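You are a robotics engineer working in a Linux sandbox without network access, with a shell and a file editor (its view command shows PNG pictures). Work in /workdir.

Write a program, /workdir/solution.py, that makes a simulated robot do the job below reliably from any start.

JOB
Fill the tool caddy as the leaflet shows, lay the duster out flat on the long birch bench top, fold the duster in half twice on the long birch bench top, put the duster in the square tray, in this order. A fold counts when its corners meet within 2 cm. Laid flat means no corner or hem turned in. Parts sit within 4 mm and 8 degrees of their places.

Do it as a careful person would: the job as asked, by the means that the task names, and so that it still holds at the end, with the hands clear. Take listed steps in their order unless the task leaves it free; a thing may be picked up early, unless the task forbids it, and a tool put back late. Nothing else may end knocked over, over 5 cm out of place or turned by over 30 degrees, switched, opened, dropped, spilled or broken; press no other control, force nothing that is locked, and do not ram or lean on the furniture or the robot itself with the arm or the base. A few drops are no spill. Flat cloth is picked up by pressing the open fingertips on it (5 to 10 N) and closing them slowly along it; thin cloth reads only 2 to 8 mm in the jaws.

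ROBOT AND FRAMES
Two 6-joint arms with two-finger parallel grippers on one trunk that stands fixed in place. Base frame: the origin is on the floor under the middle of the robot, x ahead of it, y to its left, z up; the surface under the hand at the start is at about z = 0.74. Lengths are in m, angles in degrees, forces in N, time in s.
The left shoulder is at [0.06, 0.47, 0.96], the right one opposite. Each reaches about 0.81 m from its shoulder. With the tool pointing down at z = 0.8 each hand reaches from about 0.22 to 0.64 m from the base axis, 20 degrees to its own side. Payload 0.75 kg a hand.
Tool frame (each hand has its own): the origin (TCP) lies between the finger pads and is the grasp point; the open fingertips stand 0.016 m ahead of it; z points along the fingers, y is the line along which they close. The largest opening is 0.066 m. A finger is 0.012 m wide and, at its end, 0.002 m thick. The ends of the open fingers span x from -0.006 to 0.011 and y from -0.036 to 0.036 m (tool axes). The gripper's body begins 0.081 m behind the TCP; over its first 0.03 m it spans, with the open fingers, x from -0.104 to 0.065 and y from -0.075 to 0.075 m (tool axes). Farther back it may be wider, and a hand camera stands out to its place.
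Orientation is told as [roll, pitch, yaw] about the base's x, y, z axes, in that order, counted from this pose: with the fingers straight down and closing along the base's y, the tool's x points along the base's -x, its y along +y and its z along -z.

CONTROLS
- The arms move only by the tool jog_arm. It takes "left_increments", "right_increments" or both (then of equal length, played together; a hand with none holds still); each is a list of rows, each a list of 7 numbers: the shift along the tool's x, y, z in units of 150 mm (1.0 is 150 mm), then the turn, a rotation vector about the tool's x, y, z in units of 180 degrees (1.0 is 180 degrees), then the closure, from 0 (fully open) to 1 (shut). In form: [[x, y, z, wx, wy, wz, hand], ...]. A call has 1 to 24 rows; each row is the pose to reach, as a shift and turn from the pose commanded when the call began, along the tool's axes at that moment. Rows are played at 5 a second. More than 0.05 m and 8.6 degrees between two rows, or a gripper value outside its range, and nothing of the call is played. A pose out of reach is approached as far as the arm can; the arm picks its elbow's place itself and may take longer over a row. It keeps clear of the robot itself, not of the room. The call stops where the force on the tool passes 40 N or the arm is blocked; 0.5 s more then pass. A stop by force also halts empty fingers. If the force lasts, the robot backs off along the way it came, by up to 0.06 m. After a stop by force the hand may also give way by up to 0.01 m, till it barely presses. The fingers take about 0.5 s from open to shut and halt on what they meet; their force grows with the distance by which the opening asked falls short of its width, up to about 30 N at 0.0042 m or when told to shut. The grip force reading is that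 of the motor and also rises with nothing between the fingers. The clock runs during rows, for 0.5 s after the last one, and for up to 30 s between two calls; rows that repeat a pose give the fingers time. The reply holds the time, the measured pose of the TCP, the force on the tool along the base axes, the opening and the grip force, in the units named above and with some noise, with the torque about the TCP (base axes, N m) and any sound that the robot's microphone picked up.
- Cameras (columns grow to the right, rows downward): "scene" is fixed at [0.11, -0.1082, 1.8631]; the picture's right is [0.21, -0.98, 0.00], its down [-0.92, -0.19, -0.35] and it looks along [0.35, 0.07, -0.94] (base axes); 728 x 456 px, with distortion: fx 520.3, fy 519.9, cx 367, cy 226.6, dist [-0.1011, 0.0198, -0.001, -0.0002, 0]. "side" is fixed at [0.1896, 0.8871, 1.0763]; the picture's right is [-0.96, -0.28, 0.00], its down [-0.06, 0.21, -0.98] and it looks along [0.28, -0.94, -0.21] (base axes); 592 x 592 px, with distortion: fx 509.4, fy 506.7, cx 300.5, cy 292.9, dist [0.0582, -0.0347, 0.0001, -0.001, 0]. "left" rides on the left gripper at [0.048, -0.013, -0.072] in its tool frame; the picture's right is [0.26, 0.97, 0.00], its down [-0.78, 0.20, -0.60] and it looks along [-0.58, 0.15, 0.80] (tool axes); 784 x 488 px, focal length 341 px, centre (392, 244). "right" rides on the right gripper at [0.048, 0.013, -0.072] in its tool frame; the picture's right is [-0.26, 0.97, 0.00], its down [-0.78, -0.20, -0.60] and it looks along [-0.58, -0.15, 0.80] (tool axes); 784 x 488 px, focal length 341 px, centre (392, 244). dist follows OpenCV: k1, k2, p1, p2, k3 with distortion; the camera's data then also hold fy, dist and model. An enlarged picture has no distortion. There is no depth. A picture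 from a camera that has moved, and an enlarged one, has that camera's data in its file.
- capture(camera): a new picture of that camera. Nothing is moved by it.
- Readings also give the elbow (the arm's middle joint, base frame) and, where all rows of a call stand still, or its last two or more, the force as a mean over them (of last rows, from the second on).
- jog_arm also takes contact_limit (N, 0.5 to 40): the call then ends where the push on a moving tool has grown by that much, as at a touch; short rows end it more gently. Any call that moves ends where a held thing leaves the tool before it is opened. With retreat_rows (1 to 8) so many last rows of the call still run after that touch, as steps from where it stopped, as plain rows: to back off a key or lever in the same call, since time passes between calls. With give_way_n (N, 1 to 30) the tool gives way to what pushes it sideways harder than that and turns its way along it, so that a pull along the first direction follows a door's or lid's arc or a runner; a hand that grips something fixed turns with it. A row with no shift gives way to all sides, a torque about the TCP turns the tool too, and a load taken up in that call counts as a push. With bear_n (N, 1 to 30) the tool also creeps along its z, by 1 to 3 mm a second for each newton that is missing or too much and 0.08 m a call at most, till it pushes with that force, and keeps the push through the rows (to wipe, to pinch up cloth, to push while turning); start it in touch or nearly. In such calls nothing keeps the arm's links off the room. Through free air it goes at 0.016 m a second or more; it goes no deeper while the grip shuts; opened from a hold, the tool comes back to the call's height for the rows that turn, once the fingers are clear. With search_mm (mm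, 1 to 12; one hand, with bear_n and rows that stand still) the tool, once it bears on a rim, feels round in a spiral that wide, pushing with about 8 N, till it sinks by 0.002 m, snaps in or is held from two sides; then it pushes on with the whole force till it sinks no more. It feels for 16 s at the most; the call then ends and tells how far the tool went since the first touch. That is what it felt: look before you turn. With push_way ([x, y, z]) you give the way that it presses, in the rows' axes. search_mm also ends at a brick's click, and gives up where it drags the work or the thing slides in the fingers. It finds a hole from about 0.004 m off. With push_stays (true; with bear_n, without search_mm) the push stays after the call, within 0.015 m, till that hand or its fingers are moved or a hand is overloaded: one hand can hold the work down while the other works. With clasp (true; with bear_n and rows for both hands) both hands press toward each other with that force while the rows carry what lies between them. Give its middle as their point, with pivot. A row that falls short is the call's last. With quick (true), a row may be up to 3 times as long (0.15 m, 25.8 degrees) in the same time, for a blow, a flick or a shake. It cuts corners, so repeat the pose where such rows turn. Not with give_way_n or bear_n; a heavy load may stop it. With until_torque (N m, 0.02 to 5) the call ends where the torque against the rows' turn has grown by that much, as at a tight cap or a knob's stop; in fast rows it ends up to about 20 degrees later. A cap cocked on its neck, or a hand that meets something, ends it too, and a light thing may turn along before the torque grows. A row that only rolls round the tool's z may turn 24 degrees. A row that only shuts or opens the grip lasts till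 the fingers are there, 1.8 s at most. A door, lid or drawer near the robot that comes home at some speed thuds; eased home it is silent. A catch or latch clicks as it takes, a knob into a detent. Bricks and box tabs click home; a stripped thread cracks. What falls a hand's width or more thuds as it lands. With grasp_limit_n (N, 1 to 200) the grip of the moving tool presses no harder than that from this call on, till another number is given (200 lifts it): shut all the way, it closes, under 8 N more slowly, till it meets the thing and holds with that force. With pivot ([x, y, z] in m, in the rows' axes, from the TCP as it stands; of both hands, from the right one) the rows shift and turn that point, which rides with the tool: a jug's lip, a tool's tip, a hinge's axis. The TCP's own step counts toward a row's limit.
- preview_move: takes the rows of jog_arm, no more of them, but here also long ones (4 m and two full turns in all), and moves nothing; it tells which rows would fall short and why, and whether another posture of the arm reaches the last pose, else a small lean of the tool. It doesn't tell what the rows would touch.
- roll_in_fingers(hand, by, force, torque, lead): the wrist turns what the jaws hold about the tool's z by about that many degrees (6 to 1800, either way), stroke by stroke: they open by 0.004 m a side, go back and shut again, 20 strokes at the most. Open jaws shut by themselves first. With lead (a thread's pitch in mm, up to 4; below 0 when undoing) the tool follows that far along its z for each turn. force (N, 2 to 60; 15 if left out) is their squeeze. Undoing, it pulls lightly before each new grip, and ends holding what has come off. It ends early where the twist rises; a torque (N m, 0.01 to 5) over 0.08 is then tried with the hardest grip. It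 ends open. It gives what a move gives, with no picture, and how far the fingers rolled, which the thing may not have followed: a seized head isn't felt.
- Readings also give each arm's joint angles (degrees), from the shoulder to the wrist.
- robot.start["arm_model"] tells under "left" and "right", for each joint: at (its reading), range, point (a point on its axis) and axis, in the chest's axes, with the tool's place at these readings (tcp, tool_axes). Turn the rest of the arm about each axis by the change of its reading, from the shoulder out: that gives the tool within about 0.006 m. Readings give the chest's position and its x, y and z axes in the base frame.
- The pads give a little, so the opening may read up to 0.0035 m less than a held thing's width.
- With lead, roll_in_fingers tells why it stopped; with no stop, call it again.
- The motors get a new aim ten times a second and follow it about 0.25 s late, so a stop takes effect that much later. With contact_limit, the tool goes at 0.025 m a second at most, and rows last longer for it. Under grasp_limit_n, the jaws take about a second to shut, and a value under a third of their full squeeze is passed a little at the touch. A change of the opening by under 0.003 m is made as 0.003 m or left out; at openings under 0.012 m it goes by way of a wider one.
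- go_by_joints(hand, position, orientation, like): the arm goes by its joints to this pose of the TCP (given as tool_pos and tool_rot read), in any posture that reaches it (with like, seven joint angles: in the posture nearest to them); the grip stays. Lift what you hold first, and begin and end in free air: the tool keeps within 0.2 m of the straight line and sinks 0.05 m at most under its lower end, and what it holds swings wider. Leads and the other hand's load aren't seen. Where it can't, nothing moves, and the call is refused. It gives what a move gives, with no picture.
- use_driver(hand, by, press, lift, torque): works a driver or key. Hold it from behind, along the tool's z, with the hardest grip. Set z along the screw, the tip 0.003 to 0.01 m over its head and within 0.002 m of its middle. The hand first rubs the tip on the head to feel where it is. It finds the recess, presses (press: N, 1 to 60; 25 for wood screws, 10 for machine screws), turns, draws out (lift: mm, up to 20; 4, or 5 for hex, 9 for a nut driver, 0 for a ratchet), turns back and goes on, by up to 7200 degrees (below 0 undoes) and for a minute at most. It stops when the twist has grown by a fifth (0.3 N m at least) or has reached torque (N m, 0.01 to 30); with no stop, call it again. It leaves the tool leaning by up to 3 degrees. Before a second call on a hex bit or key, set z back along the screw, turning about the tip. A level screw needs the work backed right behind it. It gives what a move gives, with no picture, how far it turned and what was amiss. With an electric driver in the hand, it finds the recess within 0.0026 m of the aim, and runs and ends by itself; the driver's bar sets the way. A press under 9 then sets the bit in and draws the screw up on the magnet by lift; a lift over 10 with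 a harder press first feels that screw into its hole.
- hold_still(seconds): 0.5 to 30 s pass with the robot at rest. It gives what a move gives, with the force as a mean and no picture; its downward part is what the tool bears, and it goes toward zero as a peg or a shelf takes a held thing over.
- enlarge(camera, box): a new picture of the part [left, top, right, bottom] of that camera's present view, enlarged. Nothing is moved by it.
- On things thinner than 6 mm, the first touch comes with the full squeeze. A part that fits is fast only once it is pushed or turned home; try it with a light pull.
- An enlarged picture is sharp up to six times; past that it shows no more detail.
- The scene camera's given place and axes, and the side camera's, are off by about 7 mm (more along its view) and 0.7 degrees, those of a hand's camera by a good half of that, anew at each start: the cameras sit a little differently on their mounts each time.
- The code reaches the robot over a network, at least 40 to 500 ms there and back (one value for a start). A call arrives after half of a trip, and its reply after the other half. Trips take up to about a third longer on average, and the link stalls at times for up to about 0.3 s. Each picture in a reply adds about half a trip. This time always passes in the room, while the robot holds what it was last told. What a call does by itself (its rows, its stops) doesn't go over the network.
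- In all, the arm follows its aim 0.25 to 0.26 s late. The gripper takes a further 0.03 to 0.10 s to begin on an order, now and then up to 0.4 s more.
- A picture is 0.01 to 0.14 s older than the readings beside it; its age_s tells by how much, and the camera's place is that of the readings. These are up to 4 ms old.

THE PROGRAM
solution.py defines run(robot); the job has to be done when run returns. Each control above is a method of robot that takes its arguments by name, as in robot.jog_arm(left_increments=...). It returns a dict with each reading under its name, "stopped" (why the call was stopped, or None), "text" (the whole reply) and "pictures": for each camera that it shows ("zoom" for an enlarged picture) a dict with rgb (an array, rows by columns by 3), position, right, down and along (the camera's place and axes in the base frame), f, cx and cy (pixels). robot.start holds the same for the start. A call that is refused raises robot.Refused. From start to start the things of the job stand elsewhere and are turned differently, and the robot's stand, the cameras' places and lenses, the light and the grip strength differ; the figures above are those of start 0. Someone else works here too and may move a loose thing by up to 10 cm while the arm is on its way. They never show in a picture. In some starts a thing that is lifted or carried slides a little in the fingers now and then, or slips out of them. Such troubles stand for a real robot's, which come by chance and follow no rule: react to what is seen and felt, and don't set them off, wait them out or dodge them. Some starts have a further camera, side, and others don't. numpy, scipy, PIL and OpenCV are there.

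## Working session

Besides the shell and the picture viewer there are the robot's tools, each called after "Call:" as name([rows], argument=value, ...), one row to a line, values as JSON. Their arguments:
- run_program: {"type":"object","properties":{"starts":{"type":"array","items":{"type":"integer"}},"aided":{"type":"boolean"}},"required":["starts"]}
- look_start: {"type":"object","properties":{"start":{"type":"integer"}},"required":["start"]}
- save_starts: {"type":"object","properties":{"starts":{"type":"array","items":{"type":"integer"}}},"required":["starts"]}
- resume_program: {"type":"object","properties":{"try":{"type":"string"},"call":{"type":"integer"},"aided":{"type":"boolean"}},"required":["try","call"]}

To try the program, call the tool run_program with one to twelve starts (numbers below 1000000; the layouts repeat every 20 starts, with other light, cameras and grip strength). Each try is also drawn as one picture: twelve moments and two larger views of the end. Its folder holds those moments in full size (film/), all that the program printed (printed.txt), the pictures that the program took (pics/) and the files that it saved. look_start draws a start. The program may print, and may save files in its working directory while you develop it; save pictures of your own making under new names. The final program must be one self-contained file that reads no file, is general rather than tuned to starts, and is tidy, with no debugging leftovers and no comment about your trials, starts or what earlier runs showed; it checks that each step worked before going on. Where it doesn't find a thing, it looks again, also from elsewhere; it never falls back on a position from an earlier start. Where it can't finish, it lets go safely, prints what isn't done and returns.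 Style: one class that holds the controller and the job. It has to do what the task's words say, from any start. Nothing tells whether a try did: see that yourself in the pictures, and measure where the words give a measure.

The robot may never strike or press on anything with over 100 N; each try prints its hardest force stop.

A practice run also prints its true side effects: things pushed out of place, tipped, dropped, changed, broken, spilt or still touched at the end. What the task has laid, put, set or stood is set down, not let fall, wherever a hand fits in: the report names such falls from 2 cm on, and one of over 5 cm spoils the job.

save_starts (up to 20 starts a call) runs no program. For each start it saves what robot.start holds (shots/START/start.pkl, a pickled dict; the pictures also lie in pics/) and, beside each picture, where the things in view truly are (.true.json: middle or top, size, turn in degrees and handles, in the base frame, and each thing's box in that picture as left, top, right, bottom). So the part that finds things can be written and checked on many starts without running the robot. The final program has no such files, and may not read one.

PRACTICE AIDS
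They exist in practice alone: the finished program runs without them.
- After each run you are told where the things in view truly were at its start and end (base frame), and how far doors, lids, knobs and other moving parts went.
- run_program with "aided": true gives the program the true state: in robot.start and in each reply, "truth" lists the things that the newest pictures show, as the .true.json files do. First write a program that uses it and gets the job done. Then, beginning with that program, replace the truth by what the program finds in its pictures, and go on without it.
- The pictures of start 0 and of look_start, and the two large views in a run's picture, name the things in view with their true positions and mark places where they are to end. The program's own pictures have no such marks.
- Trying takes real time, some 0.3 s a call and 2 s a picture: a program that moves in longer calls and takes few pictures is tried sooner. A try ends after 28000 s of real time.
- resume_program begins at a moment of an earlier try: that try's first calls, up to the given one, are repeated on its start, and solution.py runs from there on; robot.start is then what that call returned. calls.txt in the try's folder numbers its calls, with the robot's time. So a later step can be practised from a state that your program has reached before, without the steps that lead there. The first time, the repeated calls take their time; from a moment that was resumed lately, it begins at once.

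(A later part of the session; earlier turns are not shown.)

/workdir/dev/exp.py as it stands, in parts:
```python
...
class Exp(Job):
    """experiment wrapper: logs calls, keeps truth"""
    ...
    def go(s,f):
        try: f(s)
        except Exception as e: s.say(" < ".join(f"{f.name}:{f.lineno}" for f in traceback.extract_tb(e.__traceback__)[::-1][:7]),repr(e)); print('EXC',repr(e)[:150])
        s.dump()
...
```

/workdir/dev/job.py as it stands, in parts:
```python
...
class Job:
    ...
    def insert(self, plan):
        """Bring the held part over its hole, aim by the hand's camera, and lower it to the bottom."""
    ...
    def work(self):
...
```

```bash
cd /workdir; cat parts/70_fold.py parts/80_work.py dev/exp.py
```

```text
    # ---- Folding the duster and putting it away ----

    def edge_grip(self, cloth, corner, toward, inset, lip, width, dip, still=0.5):
        """A grip of the edge from a corner toward a point, with the outer fingertip `lip` beyond it."""
        along = unit(at_height(toward - corner, 0))
        inward = unit(np.cross(UP, along) * (np.cross(UP, along) @ (cloth.middle - corner)))
        point = cloth.outline[length(cloth.outline - corner - inset * along + 0.006 * inward).argmin()]
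        width += 0.003 * min(self.misses, 2)
        return Grip(point + (width / 2 - lip) * inward, width, 0, 0.0, -dip * DEGREE * inward, still * inward)

    def room(self, cloth):
        """How far the duster stays from the board on its left and from the tray on its right."""
        return [((np.abs(carry(np.linalg.inv(pose), cloth.outline)[:, :2]) - size[:2] / 2).max(1)).min()
                for pose, size in ((self.board, BOARD), (self.tray, TRAY))]

    def arrange(self, cloth, need):
        """Slide the duster square and clear of the board, with the room it needs before the tray."""
        for _ in range(3):
            left, right = self.room(cloth)
            shift = (left - max(0.004, min((left + right) / 2, left + right - need - 0.005))) * np.array([0, 1, 0])
            shift[0] = max(0.0, self.origin[0] - cloth.corners[:2, 0].min())
            self.say('room', round(left * 1000), round(right * 1000), shift * 1000, round(cloth.yaw / DEGREE))
            if min(left, right - need) > 0 and shift[0] < 0.025 and abs(cloth.yaw) < 8 * DEGREE or length(shift) < 0.005:
                break
            self.slide(cloth, shift + 0.005 * unit(shift), -cloth.yaw)
            cloth = self.see_cloth()
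        return cloth

    def fold_away(self, cloth, inset=0.036):
        """Take the near hem, draw the far half within reach, and lay the hem on the far one."""
        cloth = self.arrange(cloth, 0.003)
        grips = [self.edge_grip(cloth, *cloth.ends[pair], inset, 0.007, 0.028, 2) for pair in ([0, 1], [1, 0])]
        plans = next(filter(None, (self.plan_pair(*(grip._replace(leeway=leeway) for grip, leeway in zip(grips, pair)))
                                   for pair in ((0, 0), (15, 0), (0, 15), (15, 15), (30, 30)))), None)
        goal = self.within_reach([self.hem_grip(cloth, *cloth.corners[pair]) for pair in ([3, 2], [2, 3])])
        sides = length(cloth.ends[:2] - cloth.ends[:1:-1])
        self.say('hem sides', sides * 1000, ((cloth.ends - self.origin)[:, :2] * [1000, -1000]).round().astype(int).tolist()); self.meet('flat')
        span = plans and self.take_near_hem(plans, again=False)
        laid = span and self.lead_cloth({plan.hand: [plan.point + (-0.008, 0, 0.012)] for plan in plans})
        if laid:
            far_right, far_left = self.see_cloth().ends[2:]
            onward = np.cross(UP, unit(far_right - far_left))
            hems = sides - [(end - self.fingertip(hand)) @ onward for hand, end in zip(HANDS, (far_left, far_right))]
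            self.say('hems', hems * 1000)
            laid = cloth = self.draw_near(span, min(goal or 0.16, 0.19), np.diff(hems - sides)[0])
        if laid:
            far_right, far_left = cloth.ends[2:]
            along = unit(far_right - far_left)
            onward = np.cross(UP, along)
            for plan in plans:
                plan.yaw += heading(onward) - 2 * plan.swerve
            laid = self.lead_cloth({hand: [(far_left + far_right) / 2 + SIDE[hand] * span / 2 * along
                                           - (hem + short) * onward + height * UP
                                           for short, height in ((0.14, 0.11), (0.095, 0.1), (0.04, 0.062),
                                                                 (0.002, 0.02), (-0.004, 0.009))]
                                    for hand, hem in zip(HANDS, hems)}, 0.015)
            self.tails('fold1')
        self.let_go()
        if laid:
            cloth = self.see_cloth(); self.meet('raw1'); self.detail(cloth, 'raw1')
            for own, other in ((3, 2), (2, 3)):
                inward = unit(cloth.corners[other] - cloth.corners[own])
                back = unit(cloth.corners[3 - own] - cloth.corners[own])
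                self.smooth(cloth.corners[own] + 0.056 * back + inset * inward, -back); self.meet('s')
                self.smooth(cloth.corners[own] + 0.038 * back + 0.038 * inward, -unit(back + inward)); self.meet('s')

    def fold_across(self, cloth, inset=0.065):
        """Take the middle of the strip's right end and lay it on the left end."""
        cloth = self.arrange(cloth, 0.018)
        far_right, far_left = cloth.corners[2:]
        onward = unit(far_left - far_right)
        inward = np.cross(UP, onward)
        grip = self.edge_grip(cloth, far_right, cloth.corners[1], inset, 0.004, 0.04, 3.5)
        plan = self.plan_pinch("right", grip, heading(onward) + np.pi / 2, either_way=True)
        laid = (plan and self.pinch(plan, again=False)
                and self.lead_cloth({"right": [plan.point - 0.008 * onward + 0.012 * UP]}))
        if laid:
            self.meet('pinched')
            cloth = self.see_cloth()
            hem = length(far_left - far_right) - (cloth.corners[3] - self.fingertip("right")) @ onward
            self.say('hem', round(hem * 1000))
            end = cloth.corners[3] + inset * inward - (hem - 0.004) * onward
            self.lead_cloth({"right": [end - short * onward + height * UP for short, height in (
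                (0.19, 0.04), (0.15, 0.085), (0.11, 0.095))]}, 0.015)
            for short, height, tilt in ((0.07, 0.08, 20), (0.025, 0.05, 30), (0.0, 0.014, 30)):
                plan.tilt = tilt * DEGREE * np.cross(UP, onward)
                laid = self.lead_cloth({"right": [end - short * onward + height * UP]}, 0.015)
        self.let_go()
        if laid:
            cloth = self.see_cloth(); self.meet('raw2'); self.detail(cloth, 'raw2')
            self.smooth(cloth.corners[[0, 3]].mean(0) - 0.06 * onward, onward); self.meet('s')
            self.smooth(cloth.corners[3] - 0.04 * onward + 0.04 * inward, unit(onward - inward))

    def put_away(self, cloth):
        """Take the packet by its closed corner, where the folds tie all layers, and draw it into the tray."""
        outward = unit(cloth.corners[1] - cloth.corners[3])
        grip = Grip(cloth.corners[1] - (0.022 + 0.002 * min(self.misses, 2)) * outward, 0.06, 0)
        plan = self.plan_pinch("right", grip, heading(outward), either_way=True)
        if plan and self.pinch(plan, again=False):
            self.meet('held')
            self.lead_cloth({"right": [self.fingertip("right") + 0.015 * outward + 0.05 * UP]}, 0.02)
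            yaw, floor = plan.yaw - heading(outward), shifted(self.tray, UP * (BENCH - self.tray[2, 3]))
            for facing, path in (((0, -1, 0), [(0, 0.15, 0.06), (0.03, 0.04, 0.06)]),
                                 ((-1, -1, 0), [(-0.02, -0.02, 0.05), (-0.064, -0.064, 0.02)])):
                plan.yaw += wrapped(yaw + heading(floor[:3, :3] @ facing) - plan.yaw)
                self.lead_cloth({"right": carry(floor, path)}, 0.022)
        self.let_go()

    def overhang(self, cloth):
        """The shift, in the tray's axes, that would bring the duster clear of its walls."""
        points = carry(np.linalg.inv(self.tray), cloth.outline)
        return at_height(np.maximum(0, -0.104 - points.min(0)) - np.maximum(0, points.max(0) - 0.104), 0)

    # ---- The job ----

    def is_strip(self, cloth, leeway):
        ends, sides = cloth.sides[1::2], cloth.sides[::2]
        return (abs(cloth.share - 0.485) < 0.03 + 3 * leeway and np.abs(ends - 0.149).max() < 0.009 + leeway
                and np.abs(sides - 0.295).max() < 0.012 + leeway and cloth.gaps.max() < 0.02 + leeway)

    def is_packet(self, cloth, leeway):
        return (abs(cloth.share - 0.25) < 0.035 + 2 * leeway and cloth.gaps.max() < 0.025 + leeway
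                and np.abs(cloth.sides - 0.15).max() < 0.014 + leeway)

    def is_stowed(self, cloth, leeway):
        return self.is_packet(cloth, leeway + 0.004) and length(self.overhang(cloth)) < 0.008

    def do_duster(self):
        """Take the duster from stage to stage; where one is spoiled, begin again by laying it flat."""
        steps = ((self.fold_away, self.is_flat, self.is_strip), (self.fold_across, self.is_strip, self.is_packet),
                 (self.put_away, self.is_packet, self.is_stowed))
        for rounds in range(MOST_ROUNDS):
            del self.undone[:]
            self.undone += STEPS[1:]
            leeway = 0.001 * rounds
            cloth = self.flatten(); self.mark(f'flat{rounds}')
            for (step, ready, done), tag in zip(steps, ('f1', 'f2', 'end')):
                self.undone.pop(0)
                for _ in range(3):
                    self.find_tray()
                    step(cloth)
                    cloth = self.see_cloth(self.tray[:3, 3] if step == self.put_away else None)
                    self.say('GATE', tag, done(cloth, leeway), ready(cloth, leeway)); self.meet(tag); self.detail(cloth, tag); self.mark(f'{tag}_{rounds}')
                    if done(cloth, leeway) or not ready(cloth, leeway):
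                        break
                if not done(cloth, leeway):
                    break
            else:
                return
        raise RuntimeError("the folds did not come out true")

    def work(self):
        try:
            self.prepare()
            self.fill_caddy(); self.mark('caddy')
            self.do_duster()
            self.fill_caddy()
            self.undone = []
        except (RuntimeError, self.robot.Refused) as trouble:
            print(f"Stopped: {trouble}. Not done: {', '.join(self.undone)}."); self.say('TROUBLE', repr(trouble))
            self.let_go()
        else:
            print("The caddy is filled, and the duster lies folded twice in the tray.")
        self.park(*HANDS)


def run(robot):
    Job(robot).work()
import sys,time,pickle,traceback
from job import *
import job
np.set_printoptions(precision=1,suppress=True,linewidth=200)
class Exp(Job):
    """experiment wrapper: logs calls, keeps truth"""
    shut=1; squeeze=25
    def __init__(s,robot,resume=None,closure=None):
        s.n=0; s.t0=time.time(); s.log=[]; s.truth={}; s.views=[]; s.note(robot.start)
        if resume is None:
            super().__init__(robot); s.sidepic=robot.start['pictures'].get('side'); return
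        s.robot=robot; s.state=robot.start; s.restore(resume); s.sightings=[]; s.views=[None]
        if not hasattr(s,'sidepic'): s.sidepic=pickle.load(open(f"/workdir/shots/{resume.split('start')[1].split('/')[0]}/start.pkl",'rb'))['pictures']['side']
        s.smoothed=[]; s.pleats={}; s.released=getattr(s,'released',[]); s.misses=0; s.choose_ground()
        if 'left_tool_pos' not in s.state: s.call('hold_still',seconds=.5)
        for h in HANDS:
            s.lead[h]=np.zeros(6); s.lead[h][1:3]=s.strain(h); s.closure[h]=1. if s.opening(h)<.012 else 1-s.opening(h)/FULL_OPENING
    def note(s,r):
        if r.get('truth'):
            s.all=r['truth']
            for t in r['truth']: s.truth[t['name']]=t
    def call(s,control,**kw):
        r=super().call(control,**kw); s.n+=1; s.note(r)
        s.log.append((control,kw,{k:v for k,v in r.items() if k not in('pictures','text')}))
        if r.get('stopped') and 'contact_limit' not in kw: s.say('STOP',r['stopped'])
        return r
    def view(s,camera,picture):
        v=super().view(camera,picture)
        s.views.append((s.n,{k:x for k,x in vars(v).items() if k not in('rgb','shades','blurred')},getattr(s,'all',None),s.state.get(camera+'_gripper_width'))); return v
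    def say(s,*a):
        with open('out.txt','a') as f: print(f"[{s.n} {s.state['clock']:.0f}s {time.time()-s.t0:.0f}r]",*a,file=f)
    def keep(s):
        return {k:v for k,v in vars(s).items() if k not in('robot','state','log','views','n','t0','truth','all','sightings')}
    def mark(s,name):
        pickle.dump((s.n,s.keep()),open(name+'.pkl','wb')); s.say('MARK',name)
    def restore(s,path):
        n,d=pickle.load(open(path,'rb')); vars(s).update(d); s.n=n
    def dump(s): pickle.dump((s.log,s.views,s.keep()),open('log.pkl','wb'))
    def prep(s): s.prepare()
    def go(s,f):
        try: f(s)
        except Exception as e: s.say(" < ".join(f"{f.name}:{f.lineno}" for f in traceback.extract_tb(e.__traceback__)[::-1][:7]),repr(e)); print('EXC',repr(e)[:150])
        s.dump()
    def prepare(s):
        super().prepare()
        c=np.array(s.truth['tool caddy']['centre']); s.tc=frame(at_height(c,CADDY_TOP))
        s.fix=s.caddy@np.linalg.inv(s.tc); s.choose_ground()
        s.say('cal',len(s.sightings),s.fix[:3,3]*1000,*[np.degrees(s.offsets[h]) for h in HANDS]); s.mark('cal')
    def check(s,tag,plan):
        ts=[t for t in s.all if any(k in t['name'] for k in('tube','dropper','punch'))]
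        P=s.pose(plan.hand)@plan.held; mid=carry(P,s.shapes[plan.name].height/2*UP); t=min(ts,key=lambda t:length(np.array(t['centre'])-mid))
        hole=np.array(s.truth['tool caddy']['centre'])+turn(np.radians(s.truth['tool caddy']['yaw']+90)*UP)@[*HOLES[plan.name],0]; hole[2]=.759
        e=mid-plan.goal[:3,3]; tr=np.array(t['centre'])-hole
        s.say(tag,'foot',(P[:3,3]-plan.goal[:3,3])*1000,'est-true',(e-tr)*1000,'tilt',round(np.degrees(np.arccos(P[2,2])),1),t['tilt'],'yaw',t['yaw'],'F',s.state[plan.hand+'_wrist_force'])
    def survey(s):
        old=dict(s.parts); super().survey()
        T=parts_of(s.all,s.fix); s.say('survey',*[f"{n[:3]}:"+('LOST' if n not in s.parts else 'IN' if s.seated(n) else ('lie' if s.parts[n][2,2]<.7 else '')+(f"{length(carry(s.parts[n],.034*UP)-carry(T[n],.034*UP))*1000:.0f}" if n in T else '?')) for n in PARTS],s.truth['tool caddy']['centre'],s.truth['tool caddy']['yaw'])
    def pinched(s,p):
        d=length(s.corners()-p.point); s.say('pinch',p.hand,'corner',d.argmin(),round(d.min()*1000),'lean',f'{np.degrees(np.arccos(-p.pose[2,2])):.0f}/{np.degrees(wrapped(p.yaw-p.along)):.0f}','w',round(s.opening(p.hand)*1000,1))
    def corners(s): return carry(s.fix,s.truth['duster']['own_corners'])
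    def see_cloth(s,*a):
        c=super().see_cloth(*a); s.draw(c.view,'held' if s.pleats else 'see',c,a and a[0]); return c
    def snap(s,tag=''):
        m=carry(s.fix,s.truth['duster']['centre']) if not s.pleats else at_height(s.fingertip(list(s.pleats)[0]),BENCH)+[.04,.06,0]; v=s.look_down(m[:2]-.22,m[:2]+.22); s.draw(v,tag,None,m)
    def draw(s,v,tag,c=None,mid=()):
        m=s.origin; lo,hi=m[:2]-(.04,.36),m[:2]+(.40,.03)
        if len(mid): lo,hi=mid[:2]-(.22,.195),mid[:2]+(.22,.195)
        g=ground(lo,hi,BENCH+.003,.001)[::-1,::-1]
        t=np.ascontiguousarray(np.nan_to_num(sample(v.rgb.astype(np.float32),project(v,g))).astype(np.uint8))
        px=lambda p:(int((g[0,0,1]-p[1])*1000),int((g[0,0,0]-p[0])*1000))
        if c:
            for q in c.tips: cv2.line(t,px(q.point),px(q.point+.016*q.inward),(0,0,255),1); cv2.putText(t,f'{q.angle:.0f}/{q.trust*10:.0f}',px(q.point-.012*q.inward),0,.45,(0,0,255),1)
        msg=[tag,c and round(c.share,2)]
        if 'duster' in s.truth:
            d=s.truth['duster']
            for i,p in enumerate(s.corners()): cv2.circle(t,px(p),2,(255,0,0),-1); cv2.putText(t,str(i),px(p-[.004,.004,0]),0,.5,(255,0,0),1)
            msg+=['open',d['lies_open'],'top',d['top_z'],((s.corners()-m)*[1000,-1000,1000]).round().astype(int).tolist()]
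        if c: msg+=['quad',((c.corners-m)[:,:2]*[1000,-1000]).round().astype(int).tolist(),'sides',(c.sides*1000).round().astype(int),'gaps',(c.gaps*1000).round().astype(int)]
        cv2.imwrite(f's{s.n:03d}_{tag}.png',t[:,:,::-1]); s.say(*msg)
    def hand(s,h,tag=''):
        v=s.look(h); c=project(v,s.fingertip(h)).astype(int); im=v.rgb[max(0,c[1]-110):c[1]+150,max(0,c[0]-130):c[0]+130]
        cv2.imwrite(f's{s.n:03d}_{h[0]}{tag}.png',im[:,:,::-1])
    def tails(s,tag=''):
        C=s.corners(); s.say(tag,*[f"{h[0]} tip {((s.fingertip(h)-s.origin)*[1000,-1000,1000]).round()} corner {((C[length(C-s.fingertip(h)).argmin()]-s.fingertip(h))*[1000,-1000,1000]).round()}" for h in s.pleats])
    def variant(s):
        n=int(open('/workdir/v/n').read()); open('/workdir/v/n','w').write(str(n+1)); s.say('VARIANT',n); return n
    def rep(s,h,tag=''): s.say(tag,h,s.fingertip(h)*1000,'F',s.state[h+'_wrist_force'],'w',s.opening(h),s.state[h+'_finger_force'],s.state['stopped'])
    def side(s,tag=''):
        p=s.sidepic
        if p is None or not getattr(s,'sides',False): return
        from u import proj
        c=s.caddy[:3,3]; uv=proj(p,np.array([[x,c[1]-y,z] for x in (c[0]-.27,c[0]+.12) for y in (.28,.4) for z in (.73,1.17)]))
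        box=np.clip(np.r_[uv.min(0),uv.max(0)],0,591).astype(int).tolist()
        r=s.robot.enlarge(camera='side',box=box); s.note(r); z=r['pictures']['zoom']['rgb']; s.n+=1; s.views.append(None)
        if 'duster' in s.truth: s.say('side',tag,((s.corners()-s.origin)*[1000,-1000,1000]).round().astype(int).tolist())
        k=440/max(z.shape); cv2.imwrite(f's{s.n:03d}_side_{tag}.png',cv2.resize(z,None,fx=k,fy=k,interpolation=cv2.INTER_AREA)[:,:,::-1])
COL=['black','blue','red','yellow']
def parts_of(ts,fix=np.eye(4)):
    out={}; tubes=[t for t in ts if t['name']=='parts tube']
    if len(tubes)<4: tubes=[]
    for n,t in list(zip([c+' tube' for c in COL],tubes))+[(n,t) for t in ts for n in('dropper','punch') if n in t['name']]:
        R=turn([0,0,np.radians(t['yaw'])])
        if t['tilt']>45: R=np.array([[0,1,0],[0,0,-1],[-1,0,0.]])
        out[n]=fix@frame(np.array(t['centre'])-R[:,2]*t['size'][2]/2,R)
    return out
def closeup(s,q,tag,size=.045):
    """scene close-up round a point, with true corners"""
    v=s.look_down(q[:2]-size-.01,q[:2]+size+.01); cell=size*2/225
    g=ground(q[:2]-size,q[:2]+size,BENCH+.003,cell)[::-1,::-1]
    t=np.ascontiguousarray(np.nan_to_num(sample(v.rgb.astype(np.float32),project(v,g))).astype(np.uint8))[:225,:225].copy()
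    for i,p in enumerate(s.corners()):
        px=(int((g[0,0,1]-p[1])/cell),int((g[0,0,0]-p[0])/cell)); cv2.circle(t,px,2,(255,0,0),-1); cv2.putText(t,f'{i} z{(p[2]-BENCH)*1000:.0f}',px,0,.45,(255,0,0),1)
    cv2.imwrite(f's{s.n:03d}_c{tag}.png',t[:,:,::-1]); s.say('closeup',tag,((s.corners()-s.origin)*[1000,-1000,1000]).round().astype(int).tolist(),s.truth['duster']['lies_open'])
Exp.closeup=closeup
def meet(s,tag=''):
    C=s.corners(); D=length(C[:,None]-C)*1000
    s.say('MEET',tag,*[f'{a}{b}:{D[a,b]:.0f}' for a in range(4) for b in range(a) if D[a,b]<120],'open',s.truth['duster']['lies_open'],((C-s.origin)*[1000,-1000,1000]).round().astype(int).tolist())
Exp.meet=meet
def auto(robot,*pats):
    """the Exp resumed from the mark whose clock matches"""
    import glob,re
    for pat in pats:
        for f in sorted(glob.glob(f'/workdir/runs/{pat}/out.txt')):
            for m in re.finditer(r'\[(\d+) (\d+)s \d+r\] MARK (\w+)',open(f).read()):
                if abs(int(m[2])-robot.start['clock'])<2.5: return Exp(robot,f.replace('out.txt',m[3]+'.pkl'))
    raise RuntimeError('no mark')
def peek(s,h,q,yaws,tag):
    """hand-camera close-ups of a point from several headings"""
    for yaw in yaws:
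        for lean in (0,-15,15,-30,30):
            A=pointing(np.radians(yaw),np.radians(lean)); P=frame(at_height(q,BENCH+.05)+.045*at_height(A[:,0],0),A)
            if s.slack(h,P)>0: break
        else: continue
        s.closure[h]=0.; s.move({h:s.route(h,P,.86)})
        v=s.look(h); c=project(v,at_height(q,BENCH+.005)); box=np.clip(np.r_[c-95,c+95],0,[783,487,783,487]).astype(int).tolist()
        z=s.view(h,s.call('enlarge',camera=h,box=box)['pictures']['zoom']); im=z.rgb.copy()
        for i,p in enumerate(s.corners()):
            px=tuple(project(z,p).astype(int).tolist())
            if max(map(abs,px))<2000: cv2.circle(im,px,4,(255,0,0),-1); cv2.putText(im,str(i),px,0,1,(255,0,0),2)
        cv2.imwrite(f's{s.n:03d}_peek{tag}{yaw}.png',im[:,:,::-1])
    s.meet(tag)
Exp.peek=peek

def detail(s,c,tag):
    half=np.ptp(c.outline,axis=0)[:2]/2+.02; v=s.look_down(c.middle[:2]-half,c.middle[:2]+half)
    pickle.dump((tag,{k:x for k,x in vars(v).items() if k not in('shades','blurred')},{k:x for k,x in vars(c).items() if k not in('view','inside','light')},s.corners()),open(f'd{s.n:03d}_{tag}.pkl','wb'))
Exp.detail=detail

def shifts(s,tag,C0,way):
    d=(s.corners()-C0)*1000; b=d[C0[:,2].argmin()]; o=np.argsort(C0[:,2]); s.say('SH',tag,b.round().astype(int),'rel on',((d-b)@way)[o].round().astype(int),'x',((d-b)@np.cross(UP,way))[o].round().astype(int),'w',round(s.opening('right')*1000,1),s.state['right_finger_force'])
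Exp.shifts=shifts
```

```bash
cd /workdir; python build.py; cp solution.py v/stub_069.py; cat > solution.py <<'E'
import sys; sys.path.insert(0,'/workdir/dev')
from exp import *
def run(robot): Exp(robot).go(lambda s: s.work())
E
python -c "import solution"; cat parts/50_cloth_moves.py parts/60_flatten.py
```

```text
1738 lines

    # ---- Seeing and handling cloth ----

    def choose_ground(self):
        """Fix the near left corner of the square between board and tray on which the duster is laid."""
        board = carry(self.board, CORNERS * BOARD / 2)
        spare = board[:, 1].min() - carry(self.tray, CORNERS * TRAY / 2)[:, 1].max() - DUSTER
        self.origin = np.array([max(board[:, 0].min() - 0.01, STAND[0] + 0.09),
                                board[:, 1].min() - np.clip(spare / 2, 0.01, 0.025), BENCH])

    def spot(self, ahead, across, height=0.0):
        """A point over the duster's square, counted from its near left corner."""
        return self.origin + (ahead, -across, height)

    def find_cloth(self, middle, reach, cell):
        """A view of the whole duster, a grid on the bench, its shades, and which of it is duster."""
        for _ in range(5):
            low, high = middle[:2] - reach, middle[:2] + reach
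            view = self.look_down(low, high)
            grid = ground(low, high, BENCH + 0.003, cell)
            colours = np.nan_to_num(sample(view.shades, project(view, grid)))
            blue = colours[..., 1]
            yellow = np.median(blue[(blue < -0.1) & (blue > -0.5)]) - blue
            labels, _ = ndimage.label(ndimage.binary_opening(yellow > 0.17, iterations=2))
            sizes = np.bincount(labels[(labels > 0) & (yellow > 0.45)], minlength=1)
            mask = ndimage.binary_fill_holes(labels == sizes.argmax())
            if sizes.max() * cell ** 2 < 0.002:
                middle, reach = self.spot(0.25, 0.15), (0.4, 0.7)
            elif mask.sum() > mask[3:-3, 3:-3].sum() or np.max(reach) > 0.5:
                middle, reach = grid[mask].mean(0), 0.33
            else:
                return view, grid, colours, mask
        raise RuntimeError("the duster was not found")

    def see_cloth(self, middle=None, reach=0.3):
        """The duster's outline as seen from above, with its tips and its corners from the near left on."""
        self.park(*set(HANDS) - set(self.pleats))
        cell = 0.001
        view, grid, colours, mask = self.find_cloth(self.spot(0.19, 0.19) if middle is None else middle, reach, cell)
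        contour = max(cv2.findContours(np.uint8(mask), cv2.RETR_EXTERNAL, cv2.CHAIN_APPROX_NONE)[0],
                      key=len)[:, 0, ::-1]
        core = ndimage.binary_erosion(mask, iterations=4)
        cloth = Record(view=view, outline=grid[tuple(contour.T)], inside=grid[core], light=colours[core, 2],
                       middle=grid[mask].mean(0), share=mask.sum() * (cell / DUSTER) ** 2,
                       yaw=((cv2.minAreaRect(np.float32(contour))[2] + 45) % 90 - 45) * DEGREE)
        cover = cv2.filter2D(np.float32(mask), -1, annulus(0, 0.025, cell))[tuple(contour.T)]
        cover = ndimage.gaussian_filter1d(cover, 2, mode="wrap")
        peaks = (cover == ndimage.minimum_filter1d(cover, 41, mode="wrap")) & (cover < 0.45)
        cloth.tips = [self.describe_tip(cloth, index) for index in np.flatnonzero(peaks)]
        self.find_corners(cloth)
        return cloth

    def describe_tip(self, cloth, index):
        """A point of the outline, the way into the cloth, and how much it looks like a bare corner."""
        point = cloth.outline[index]
        ways = [[unit(np.subtract(*cloth.outline.take(index + way * np.array(arc), 0, mode="wrap")))
                 for way in (-1, 1)] for arc in ((22, 4), (75, 25))]
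        angle, broad = (np.degrees(np.arccos(np.clip(before @ after, -1, 1))) for before, after in ways)
        near = np.argsort(length(cloth.inside - point))[:400]
        square = max(np.exp(-((angle - 91) / 14) ** 2), 0.7 * np.exp(-((broad - 91) / 14) ** 2))
        return Record(point=point, index=index, angle=angle,
                      inward=unit(unit(cloth.inside[near].mean(0) - point) + sum(ways[0])),
                      trust=square * min(1.0, 0.04 / cloth.light[near].std()))

    def find_corners(self, cloth):
        """Where the duster's sides would meet, and how far its outline falls short of these corners."""
        axes = turn(cloth.yaw * UP)
        corners, ends = [], []
        for signs in CORNERS:
            points = cloth.outline @ axes * signs
            near = length(points - points[points.sum(1).argmax()]) < 0.05
            corners.append(at_height(axes @ (points[near].max(0) * signs), BENCH))
            ends.append(at_height(cloth.outline[points.sum(1) > points.sum(1).max() - 0.002].mean(0), BENCH))
        cloth.corners, cloth.ends = np.array(corners), np.array(ends)
        cloth.gaps = length((cloth.outline - cloth.corners[:, None])[..., :2]).min(1)
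        cloth.sides = length(np.roll(cloth.corners, -1, 0) - cloth.corners)

    def fingertip(self, hand):
        return carry(self.pose(hand), FINGERTIP * UP)

    def outward(self, hand, point):
        return heading(point - self.links[hand].shoulder)

    def plan_pinch(self, hand, grip, along, other=None, either_way=False):
        """A pinch of a pleat with about the heading `along`, clear of all else; None if there is no room."""
        outward, point = self.outward(hand, grip.point), at_height(grip.point, BENCH)
        options = [(abs(lean) + 0.03 * swerve ** 2 + 12 * (1 - np.cos(along + (swerve + flip) * DEGREE - outward))
                    + (0 if either_way else flip / 4), along + (swerve + flip) * DEGREE, lean * DEGREE, swerve * DEGREE)
                   for swerve, flip, lean in product(range(-grip.leeway, grip.leeway + 1, 15), (0, 180),
                                                     range(-35, 36, 7))]
        points = self.gripper(grip.width)
        for _, yaw, lean, swerve in sorted(options):
            axes = pointing(yaw, lean)
            axes = turn(np.cross(UP, axes[:, 1]) * (axes[:, 1] @ grip.dip)) @ axes
            pose = frame(point - FINGERTIP * axes[:, 2], axes)
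            if self.slack(hand, pose, shifted(pose, 0.05 * UP)) > 0.03:
                outside = carry(pose, points)
                if self.clearance(outside) > 0.002 and (
                        other is None or length(outside[:, None] - other.outside).min() > 0.04):
                    return Record(hand=hand, point=point, pose=pose, outside=outside, width=grip.width,
                                  trust=grip.trust, along=along, yaw=outward + wrapped(yaw - outward),
                                  sweep=at_height(axes[:, 1], 0) * (axes[:, 1] @ grip.still) * grip.width / 2,
                                  swerve=swerve, tilt=np.zeros(3))
        return None

    def plan_pair(self, left, right):
        """Pinches for both hands with their pleats in line; None if there is no room."""
        along = heading(right.point - left.point)
        first = self.plan_pinch("left", left, along)
        second = first and self.plan_pinch("right", right, along, first)
        return second and (first, second)

    def tip_grip(self, tip):
        """A deep grip just inside a tip."""
        depth = min(0.0125 / np.sin(tip.angle * DEGREE / 2 + 0.01), 0.024) + 0.005 * min(self.misses, 2)
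        return Grip(tip.point + depth * tip.inward, 0.036, 75, tip.trust)

    def hem_grip(self, cloth, corner, toward, trust=0.0, inset=0.016):
        """A shallow grip of the hem that runs from a corner toward a point."""
        along = unit(at_height(toward - corner, 0))
        inward = unit(np.cross(UP, along) * (np.cross(UP, along) @ (cloth.middle - corner)))
        point = cloth.outline[length(cloth.outline - corner - inset * along + 0.006 * inward).argmin()]
        return Grip(point + (0.004 + 0.004 * min(self.misses, 2)) * inward, 0.028, 30, trust, -2 * DEGREE * inward)

    def pressing(self, hand, pose, force):
        """The joint angles to command so that the fingertips press straight down at a pose."""
        joints = self.inverse(hand, pose)
        sinks = np.array([carry(pose, FINGERTIP * UP)[2] - carry(self.forward(hand, joints + 0.001 * step),
                                                                 FINGERTIP * UP)[2] for step in np.eye(6)])
        return joints + JOINT_GIVE * force * sinks / 0.001

    def pinch(self, *plans, again=True):
        """Take the cloth with one or both hands, if need be `again`; tells whether all took it."""
        self.park(*set(HANDS) - {plan.hand for plan in plans})
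        self.pleats, self.smoothed = {plan.hand: plan for plan in plans}, []
        for plan in plans:
            self.closure[plan.hand] = 1 - plan.width / FULL_OPENING
        self.move({plan.hand: self.route(plan.hand, shifted(plan.pose, 0.05 * UP), 0.87) for plan in plans})
        self.gather(plans)
        if empty := [plan for plan in plans if again and not self.has_cloth(plan.hand)]:
            self.move({plan.hand: shifted(plan.pose, 0.035 * UP) for plan in empty}, stride=0.015)
            self.set_opening([plan.hand for plan in empty], empty[0].width + 0.006)
            self.gather(empty)
        taken = all(map(self.has_cloth, self.pleats))
        self.misses = 0 if taken else self.misses + 1
        return taken

    def gather(self, plans, force=4):
        """Press the open fingertips on the cloth and close them along it."""
        self.move({plan.hand: shifted(plan.pose, 0.012 * UP) for plan in plans}, stride=0.015)
        lows, courses, closings = {}, {}, {}
        for plan in plans:
            hand = plan.hand
            self.trim(hand, FINGERTIP * UP, plan.point, 0.0015, 2)
            lows[hand] = shifted(self.pose(hand), UP * (BENCH - self.fingertip(hand)[2]))
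            touch, press = self.inverse(hand, lows[hand]), self.pressing(hand, lows[hand], force)
            lows[hand] = shifted(lows[hand], plan.sweep)
            swept = self.pressing(hand, lows[hand], force)
            courses[hand] = [*np.linspace(self.joints(hand), touch, 3)[1:], *np.linspace(touch, press, 4), press,
                             *np.linspace(press, swept, 9), swept, swept]
            closings[hand] = np.r_[[self.closure[hand]] * 8, np.linspace(self.closure[hand], 1, 9), 1]
        if self.play(courses, closings, grasp_limit_n=25):
            self.play({hand: course[-3:] for hand, course in courses.items()})
        self.move({hand: shifted(low, 0.006 * UP) for hand, low in lows.items()}, stride=0.005)
        for plan in plans:
            self.pinched(plan)

    def smooth(self, pin, outward):
        """Pin the cloth with one fingertip while the other one strokes it outward; tells if there was room."""
        hands = sorted(HANDS, key=lambda hand: length(pin - self.links[hand].shoulder))
        plans = (self.plan_pinch(hand, Grip(pin + outward * width / 2, width, leeway, 0.0, -2.5 * DEGREE * outward),
                                 heading(outward) + np.pi / 2, either_way=True)
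                 for leeway, width, hand in product((15, 45), (0.066, 0.054), hands))
        plan = next(filter(None, plans), None)
        if plan:
            widths = np.linspace(0.004, plan.width, 10)
            outward = at_height(plan.pose[:3, 1], 0) * np.sign(plan.pose[:3, 1] @ outward)
            self.rub(plan.hand, [shifted(plan.pose, outward * (width - plan.width) / 2) for width in widths], widths)
        return plan is not None

    def slide(self, cloth, shift, swing=0.0):
        """Press both fingertips on the duster near its leading edge, and draw and turn it on the bench."""
        way = unit(shift)
        point = cloth.middle + way * (((cloth.outline - cloth.middle) @ way).max() - 0.045)
        hands = sorted(HANDS, key=lambda hand: length(point - self.links[hand].shoulder))
        plans = (self.plan_pinch(hand, Grip(point, 0.06, 30), heading(way), either_way=True) for hand in hands)
        plan = next(filter(None, plans), None)
        if plan:
            hand, lever = plan.hand, plan.pose[:3, 3] - at_height(cloth.middle, BENCH)
            poses = [frame(plan.pose[:3, 3] + part * shift + turn(part * swing * UP) @ lever - lever,
                           turn(part * swing * UP) @ plan.pose[:3, :3])
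                     for part in np.linspace(0, 1, 4 + int(length(shift) / 0.008))]
            self.rub(hand, poses, [plan.width] * len(poses))

    def rub(self, hand, poses, widths):
        """Press the fingertips lightly on the cloth, take them through poses and openings, and lift them."""
        self.park(*set(HANDS) - {hand})
        self.closure[hand] = 1 - widths[0] / FULL_OPENING
        self.move({hand: self.route(hand, shifted(poses[0], 0.05 * UP), 0.85) + [shifted(poses[0], 0.015 * UP)]})
        rows = [self.pressing(hand, pose, 2) for pose in poses]
        self.play({hand: [*np.linspace(self.joints(hand), rows[0], 6)[1:], *rows, rows[-1]]},
                  {hand: 1 - np.r_[[widths[0]] * 5, widths, widths[-1]] / FULL_OPENING})
        self.move({hand: self.eased(hand, shifted(self.pose(hand), 0.05 * UP))}, stride=0.015)

    def has_cloth(self, hand):
        return 0.0005 < self.opening(hand) < 0.016

    def holding_pose(self, hand, point):
        """The tool pose with the fingertips at a point and the pleat about as wanted."""
        outward, pleat = self.outward(hand, point), self.pleats[hand]
        axes = turn(pleat.tilt) @ pointing(np.clip(pleat.yaw, outward - 2.3, outward + 2.3))
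        return self.eased(hand, frame(point - FINGERTIP * axes[:, 2], axes), FINGERTIP, 0.06)

    def lead_cloth(self, paths, stride=0.025):
        """Take fingertips through points; tells whether the hands still have the cloth."""
        paths = {hand: list(path) for hand, path in paths.items()}
        for _ in range(3):
            if not all(map(self.has_cloth, paths)):
                return False
            if not self.move({hand: [self.holding_pose(hand, point) for point in path]
                              for hand, path in paths.items()}, stride):
                break
            hand, path = next(iter(paths.items()))
            here = self.fingertip(hand)
            legs = [length(here - a) + length(here - b) - length(a - b) for a, b in zip(path, path[1:])]
            done = 1 + int(np.argmin(legs)) if legs and min(legs) < 0.01 else 0
            paths = {hand: path[done:] for hand, path in paths.items()}
        return all(map(self.has_cloth, paths))

    def let_go(self):
        """Open the hands that are at the cloth and lift them; what still hangs is laid down first."""
        if not self.pleats:
            return
        holding = [hand for hand in self.pleats if self.has_cloth(hand)]
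        if len(holding) == 1 and self.fingertip(holding[0])[2] > BENCH + 0.045:
            self.park(*set(self.pleats) - set(holding))
            height = self.fingertip(holding[0])[2] - BENCH
            self.lead_cloth({holding[0]: [self.spot(0.2, 0.14, max(height, 0.15)), self.spot(0.04, 0.06, 0.012)]})
            self.pleats = {holding[0]: self.pleats[holding[0]]}
        if not self.misses:
            self.released = [Record(point=at_height(self.fingertip(hand), BENCH), trust=self.pleats[hand].trust)
                             for hand in holding]
        self.set_opening(self.pleats, 0.024, 3)
        self.move({hand: [self.eased(hand, shifted(self.pose(hand), height * UP)) for height in (0.012, 0.07)]
                   for hand in self.pleats})
        self.pleats = {}

    def drag_out(self, plan):
        """Let the duster hang from one tip and lay it out behind that tip."""
        if self.pinch(plan) and self.lead_cloth({"right": [self.fingertip("right") + 0.15 * UP]}):
            plan.yaw = wrapped(plan.yaw - plan.along - 50 * DEGREE) + 15 * DEGREE
            self.lead_cloth({"right": [self.spot(*point) for point in (
                (0.24, 0.28, 0.44), (0.42, 0.35, 0.44), (0.42, 0.33, 0.39),
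                (0.3, 0.235, 0.3), (0.07, 0.075, 0.06), (0.02, 0.04, 0.012))]}, 0.031)
        self.let_go()

    def lead_pair(self, path, span, skew=0.0):
        """Take the hands through points (ahead, height), the right one `skew` farther along the cloth."""
        onward = [unit(np.array([max(0.0, 0.14 - height), 0, -height])) for _, height in path]
        return self.lead_cloth({hand: [self.spot(ahead, (DUSTER + SIDE[hand] * span) / 2, height)
                                       + SIDE[hand] * skew / 2 * way for (ahead, height), way in zip(path, onward)]
                                for hand in HANDS})

    def hoist(self, left, right):
        """Lift the pinched duster clear of the bench and draw it taut; tells how far apart the hands are."""
        apart = self.fingertip("right") - self.fingertip("left")
        span = min(length(apart) - 0.01, 0.265)
        middle = (self.fingertip("right") + self.fingertip("left")) / 2
        swing = wrapped(-np.pi / 2 - heading(apart))
        steps = 1 + int(abs(swing) / 0.5)
        for step in range(steps + 1):
            centre = middle + step / steps * (self.spot(0.12, DUSTER / 2) - middle)
            centre[2] = BENCH + 0.14 + 0.2 * step / steps
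            half = span / 2 * turn(swing * step / steps * UP) @ unit(at_height(apart, 0))
            for plan in (left, right):
                plan.yaw += swing / steps * (step > 0)
            self.lead_cloth({hand: [centre + SIDE[hand] * half] for hand in HANDS}, 0.031)
        for span in np.linspace(min(span + 0.012, 0.265), 0.266, 2 + int((0.255 - span) / 0.014)):
            self.lead_pair([(0.12, 0.34)], span)
            apart = length(self.fingertip("left") - self.fingertip("right"))
            if span - apart > 0.007:
                return apart
        return span

    def hem_lengths(self, cloth):
        """How much of the duster lies beyond the left and the right grip, going by its far corners."""
        return np.array([DUSTER - length((corner - self.fingertip(hand)) @ turn(cloth.yaw * UP)[:, :1])
                         for hand, corner in zip(HANDS, cloth.corners[:1:-1])])

    def spread(self, left, right):
        """Hold the duster taut by two points and lay it down, square, by drawing it toward the robot."""
        if self.pinch(left, right):
            span = self.hoist(left, right)
            shoulder = self.links["left"].shoulder - self.origin
            far = min(0.36, self.board[0, 3] + 0.235 - self.origin[0],
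                      shoulder[0] + np.sqrt(REACH ** 2 - (shoulder[1] + (DUSTER - span) / 2) ** 2))
            path, skew, end = [], 0.0, 0.02
            for _ in range(2):
                path += [(far - 0.06, 0.345), (far, 0.31), (far - 0.05, 0.255), (min(0.22, far - 0.125), 0.195),
                         (min(0.07, far - 0.28), 0.05), (min(0.04, far - 0.295), 0.01)]
                if not self.lead_pair(path, span, skew):
                    break
                cloth = self.see_cloth()
                hems = self.hem_lengths(cloth)
                self.say('hems', hems * 1000, round(cloth.yaw / DEGREE), round(span, 3))
                if cloth.sides[2] < 0.26 or cloth.sides[2] > 0.31 or hems.max() > 0.075:
                    break
                end = np.clip(hems.mean(), 0.02, 0.04)
                if path[0][1] < 0.3 or abs(hems[1] - hems[0]) < 0.012:
                    break
                path, skew = [(0.1, 0.2)], hems[1] - hems[0]
            self.lead_pair([(min(end, far - 0.295), 0.01)], span, skew)
        self.let_go()

    def draw_near(self, span, goal, skew=0.0):
        """Lift the held hem until the far one has slid to `goal` ahead; gives the duster as it is seen then."""
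        height = np.clip((0.26 - goal) / 0.7, 0.03, 0.14)
        for _ in range(4):
            if not self.lead_pair([(-0.01, height)], span, skew):
                return None
            cloth = self.see_cloth()
            right, left = cloth.corners[2:, 0] - self.origin[0] - goal
            if left < 0.008 and right < 0.015:
                break
            height = min(height + 0.6 * (left + right), 0.19)
            skew = np.clip(skew + left - right, -0.04, 0.04)
        return cloth

    def take_near_hem(self, plans, again=True):
        """Pinch the near corners and hold them square; tells how far apart they are, or None."""
        if not self.pinch(*plans, again=again):
            return None
        apart = plans[1].point - plans[0].point
        for plan in plans:
            plan.yaw += wrapped(-np.pi / 2 - heading(apart))
        return min(length(apart), 0.268)

    # ---- Laying the duster flat ----

    def crookedness(self, cloth, left, right):
        """How far the nearer part of the outline strays from the line between two tips."""
        across = np.cross(UP, unit(right.point - left.point))
        offsets = np.roll((cloth.outline - left.point) @ across, -left.index)
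        arcs = np.split(offsets, [(right.index - left.index) % len(offsets)])
        return min(np.abs(arc).max() for arc in arcs)

    def recall_tips(self, cloth):
        """A tip that was just held is as likely a corner as before; the one that trailed last is one."""
        for tip in cloth.tips:
            away = min((length(tip.point - grip.point) for grip in self.released), default=1.0)
            tip.fresh = away > 0.06
        for grip in self.released:
            near = [tip for tip in cloth.tips if length(tip.point - grip.point) < 0.06]
            if near:
                tip = min(near, key=lambda tip: tip.angle)
                tip.trust = max(grip.trust * (1.0 if tip.angle < 105 else 0.5), tip.trust * (cloth.share > 0.8))
        if self.released and cloth.tips:
            first, last = self.released[0].point, self.released[-1].point
            along = unit(last - first)
            tail = max(cloth.tips, key=lambda tip: length(tip.point - first - along * (along @ (tip.point - first))))
            tail.trust = max(tail.trust, 0.75 * np.exp(-(max(0.0, tail.angle - 100) / 20) ** 2))

    def edge_grips(self, cloth):
        """Pairs of tips with a straight piece of hem between them, each with its merit."""
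        for left, right in permutations(cloth.tips, 2):
            span = length(left.point - right.point)
            if 0.17 < span < 0.32 and (left.fresh or right.fresh):
                crooked = self.crookedness(cloth, left, right)
                merit = (0.4 + 1.1 * left.trust + 0.9 * right.trust + 8 * min(0.0, span - 0.27)
                         + 0.7 * (left.fresh and right.fresh and span > 0.255)
                         - min(max(0.0, crooked - 0.012) / 0.03, 1.0))
                yield Record(merit=merit, grips=[self.hem_grip(cloth, tip.point, other.point, tip.trust)
                                                 for tip, other in ((left, right), (right, left))])

    def kite_grips(self, cloth):
        """The head of a duster that was drawn out by a corner, and a point on its broader flank."""
        for head in cloth.tips:
            rays = cloth.outline - head.point
            tail = rays[length(rays).argmax()]
            if length(tail) > 0.335 and head.angle < 100 and len(self.released) == 1:
                flanks = np.flatnonzero(np.abs(length(rays) - 0.27) < 0.005)
                widths = rays[flanks] @ np.cross(UP, unit(tail))
                flank = self.describe_tip(cloth, flanks[np.abs(widths).argmax()])
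                head.trust, flank.trust = max(head.trust, min(0.9, (length(tail) - 0.33) / 0.07)), 0.0
                yield Record(merit=0.3 + 1.3 * head.trust + 12 * min(widths.max(), -widths.min(), 0.035),
                             grips=[self.tip_grip(head), self.tip_grip(flank)])

    def near_grips(self, cloth):
        trusts = [max((tip.trust for tip in cloth.tips if length(tip.point - corner) < 0.03), default=0.0)
                  for corner in cloth.corners]
        return [self.hem_grip(cloth, cloth.corners[own], cloth.corners[1 - own], trusts[own]) for own in (0, 1)]

    def within_reach(self, grips):
        """How far ahead the farther of two grips may lie for the hands to take them; None if nowhere."""
        for ahead in np.arange(0.26, 0.15, -0.02):
            bounds = self.spot(-0.05, DUSTER), self.spot(ahead, 0.01)
            if self.plan_pair(*(grip._replace(point=np.clip(grip.point, *bounds)) for grip in grips)):
                return ahead
        return None

    def fetch(self, plans, goal):
        """Bring the far hem within reach by the near one."""
        span = self.take_near_hem(plans)
        if span and self.draw_near(span, goal):
            self.lead_pair([(max(0.01, 0.22 - goal), 0.015)], span)
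        self.let_go()
        self.released = [Record(point=corner, trust=0.0) for corner in self.see_cloth().corners[:2]]

    def open_further(self, cloth, daring):
        """Choose the most promising way to lay the duster out anew, and do it."""
        self.recall_tips(cloth)
        ways = [Record(merit=tip.trust + 2 * length(tip.point - cloth.middle) - tip.angle / 200 + 0.4 * tip.fresh
                       - 2 * max(0.0, cloth.share - 0.55), grips=[self.tip_grip(tip)], along=heading(tip.inward))
                for tip in cloth.tips]
        if cloth.share > 0.35:
            ways += [*self.kite_grips(cloth), *self.edge_grips(cloth)]
        near = cloth.share > 0.5 and self.plan_pair(*self.near_grips(cloth))
        if near:
            ways.append(Record(merit=2.5 * cloth.share - 1.2, grips=self.near_grips(cloth)))
        for way in ways:
            way.merit += daring * self.chance.normal()
            way.tried = False
        while ways:
            way = ways.pop(np.argmax([way.merit for way in ways]))
            if len(way.grips) == 1:
                if plan := self.plan_pinch("right", way.grips[0], way.along, either_way=True):
                    self.say('DRAG', round(way.merit, 1), round(plan.trust, 1))
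                    return self.drag_out(plan)
            elif way.tried:
                if goal := self.within_reach(way.grips):
                    self.say('FETCH', round(way.merit, 1), round(goal, 2))
                    return self.fetch(near, goal - 0.01)
            elif plans := self.plan_pair(*way.grips):
                self.say('SPREAD', round(way.merit, 1), *[round(plan.trust, 1) for plan in plans])
                return self.spread(*plans)
            elif near:
                ways.append(Record(merit=way.merit - 0.3, grips=way.grips, tried=True))

    def stroke_out(self, cloth):
        """Smooth the next corner or hem that may be turned in; tells whether there was one."""
        strokes = []
        for own, other in ((1, 2), (0, 3), (2, 1), (3, 0), (1, 0), (0, 1), (2, 3), (3, 2)):
            side = cloth.corners[own] - cloth.corners[other]
            if length(side) < 0.286:
                outward, inward = unit(side), unit(cloth.middle - cloth.corners[own])
                pin = cloth.corners[own] - 0.045 * outward + 0.018 * unit(inward - outward * (outward @ inward))
                strokes.append(((own, other), pin, outward))
        for own, (corner, gap) in enumerate(zip(cloth.corners, cloth.gaps)):
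            if gap > 0.009:
                outward = turn(cloth.yaw * UP) @ unit(CORNERS[own])
                strokes.append(((own, own), corner - min(2 * gap + 0.015, 0.06) * outward, outward))
        for name, pin, outward in strokes:
            if name not in self.smoothed:
                self.smoothed.append(name)
                if self.smooth(pin, outward):
                    self.say('SMOOTH', *name)
                    return True
        return False

    def is_flat(self, cloth, leeway=0.0):
        return (cloth.share > 0.93 - 3 * leeway and cloth.sides.min() > 0.28 - leeway
                and cloth.gaps.max() < 0.014 + leeway)

    def flatten(self):
        """Lay the duster out and smooth it until it is flat; gives it as it is seen then."""
        best, stale = 0.0, 0
        for lays in range(MOST_LAYS):
            self.find_tray()
            cloth = self.see_cloth()
            self.mark(f'it{self.n}')
            while (cloth.share > 0.75 and cloth.sides.min() > 0.22 and cloth.sides.max() < 0.31
                   and self.stroke_out(cloth)):
                cloth = self.see_cloth()
            if self.is_flat(cloth, 0.001 * max(0, lays - 8)):
                return cloth
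            best, stale = max(best, cloth.share), (stale + 1) * (cloth.share < best + 0.02)
            self.open_further(cloth, min(0.05 + 0.05 * stale, 0.4))
        raise RuntimeError("the duster did not come out flat")
```

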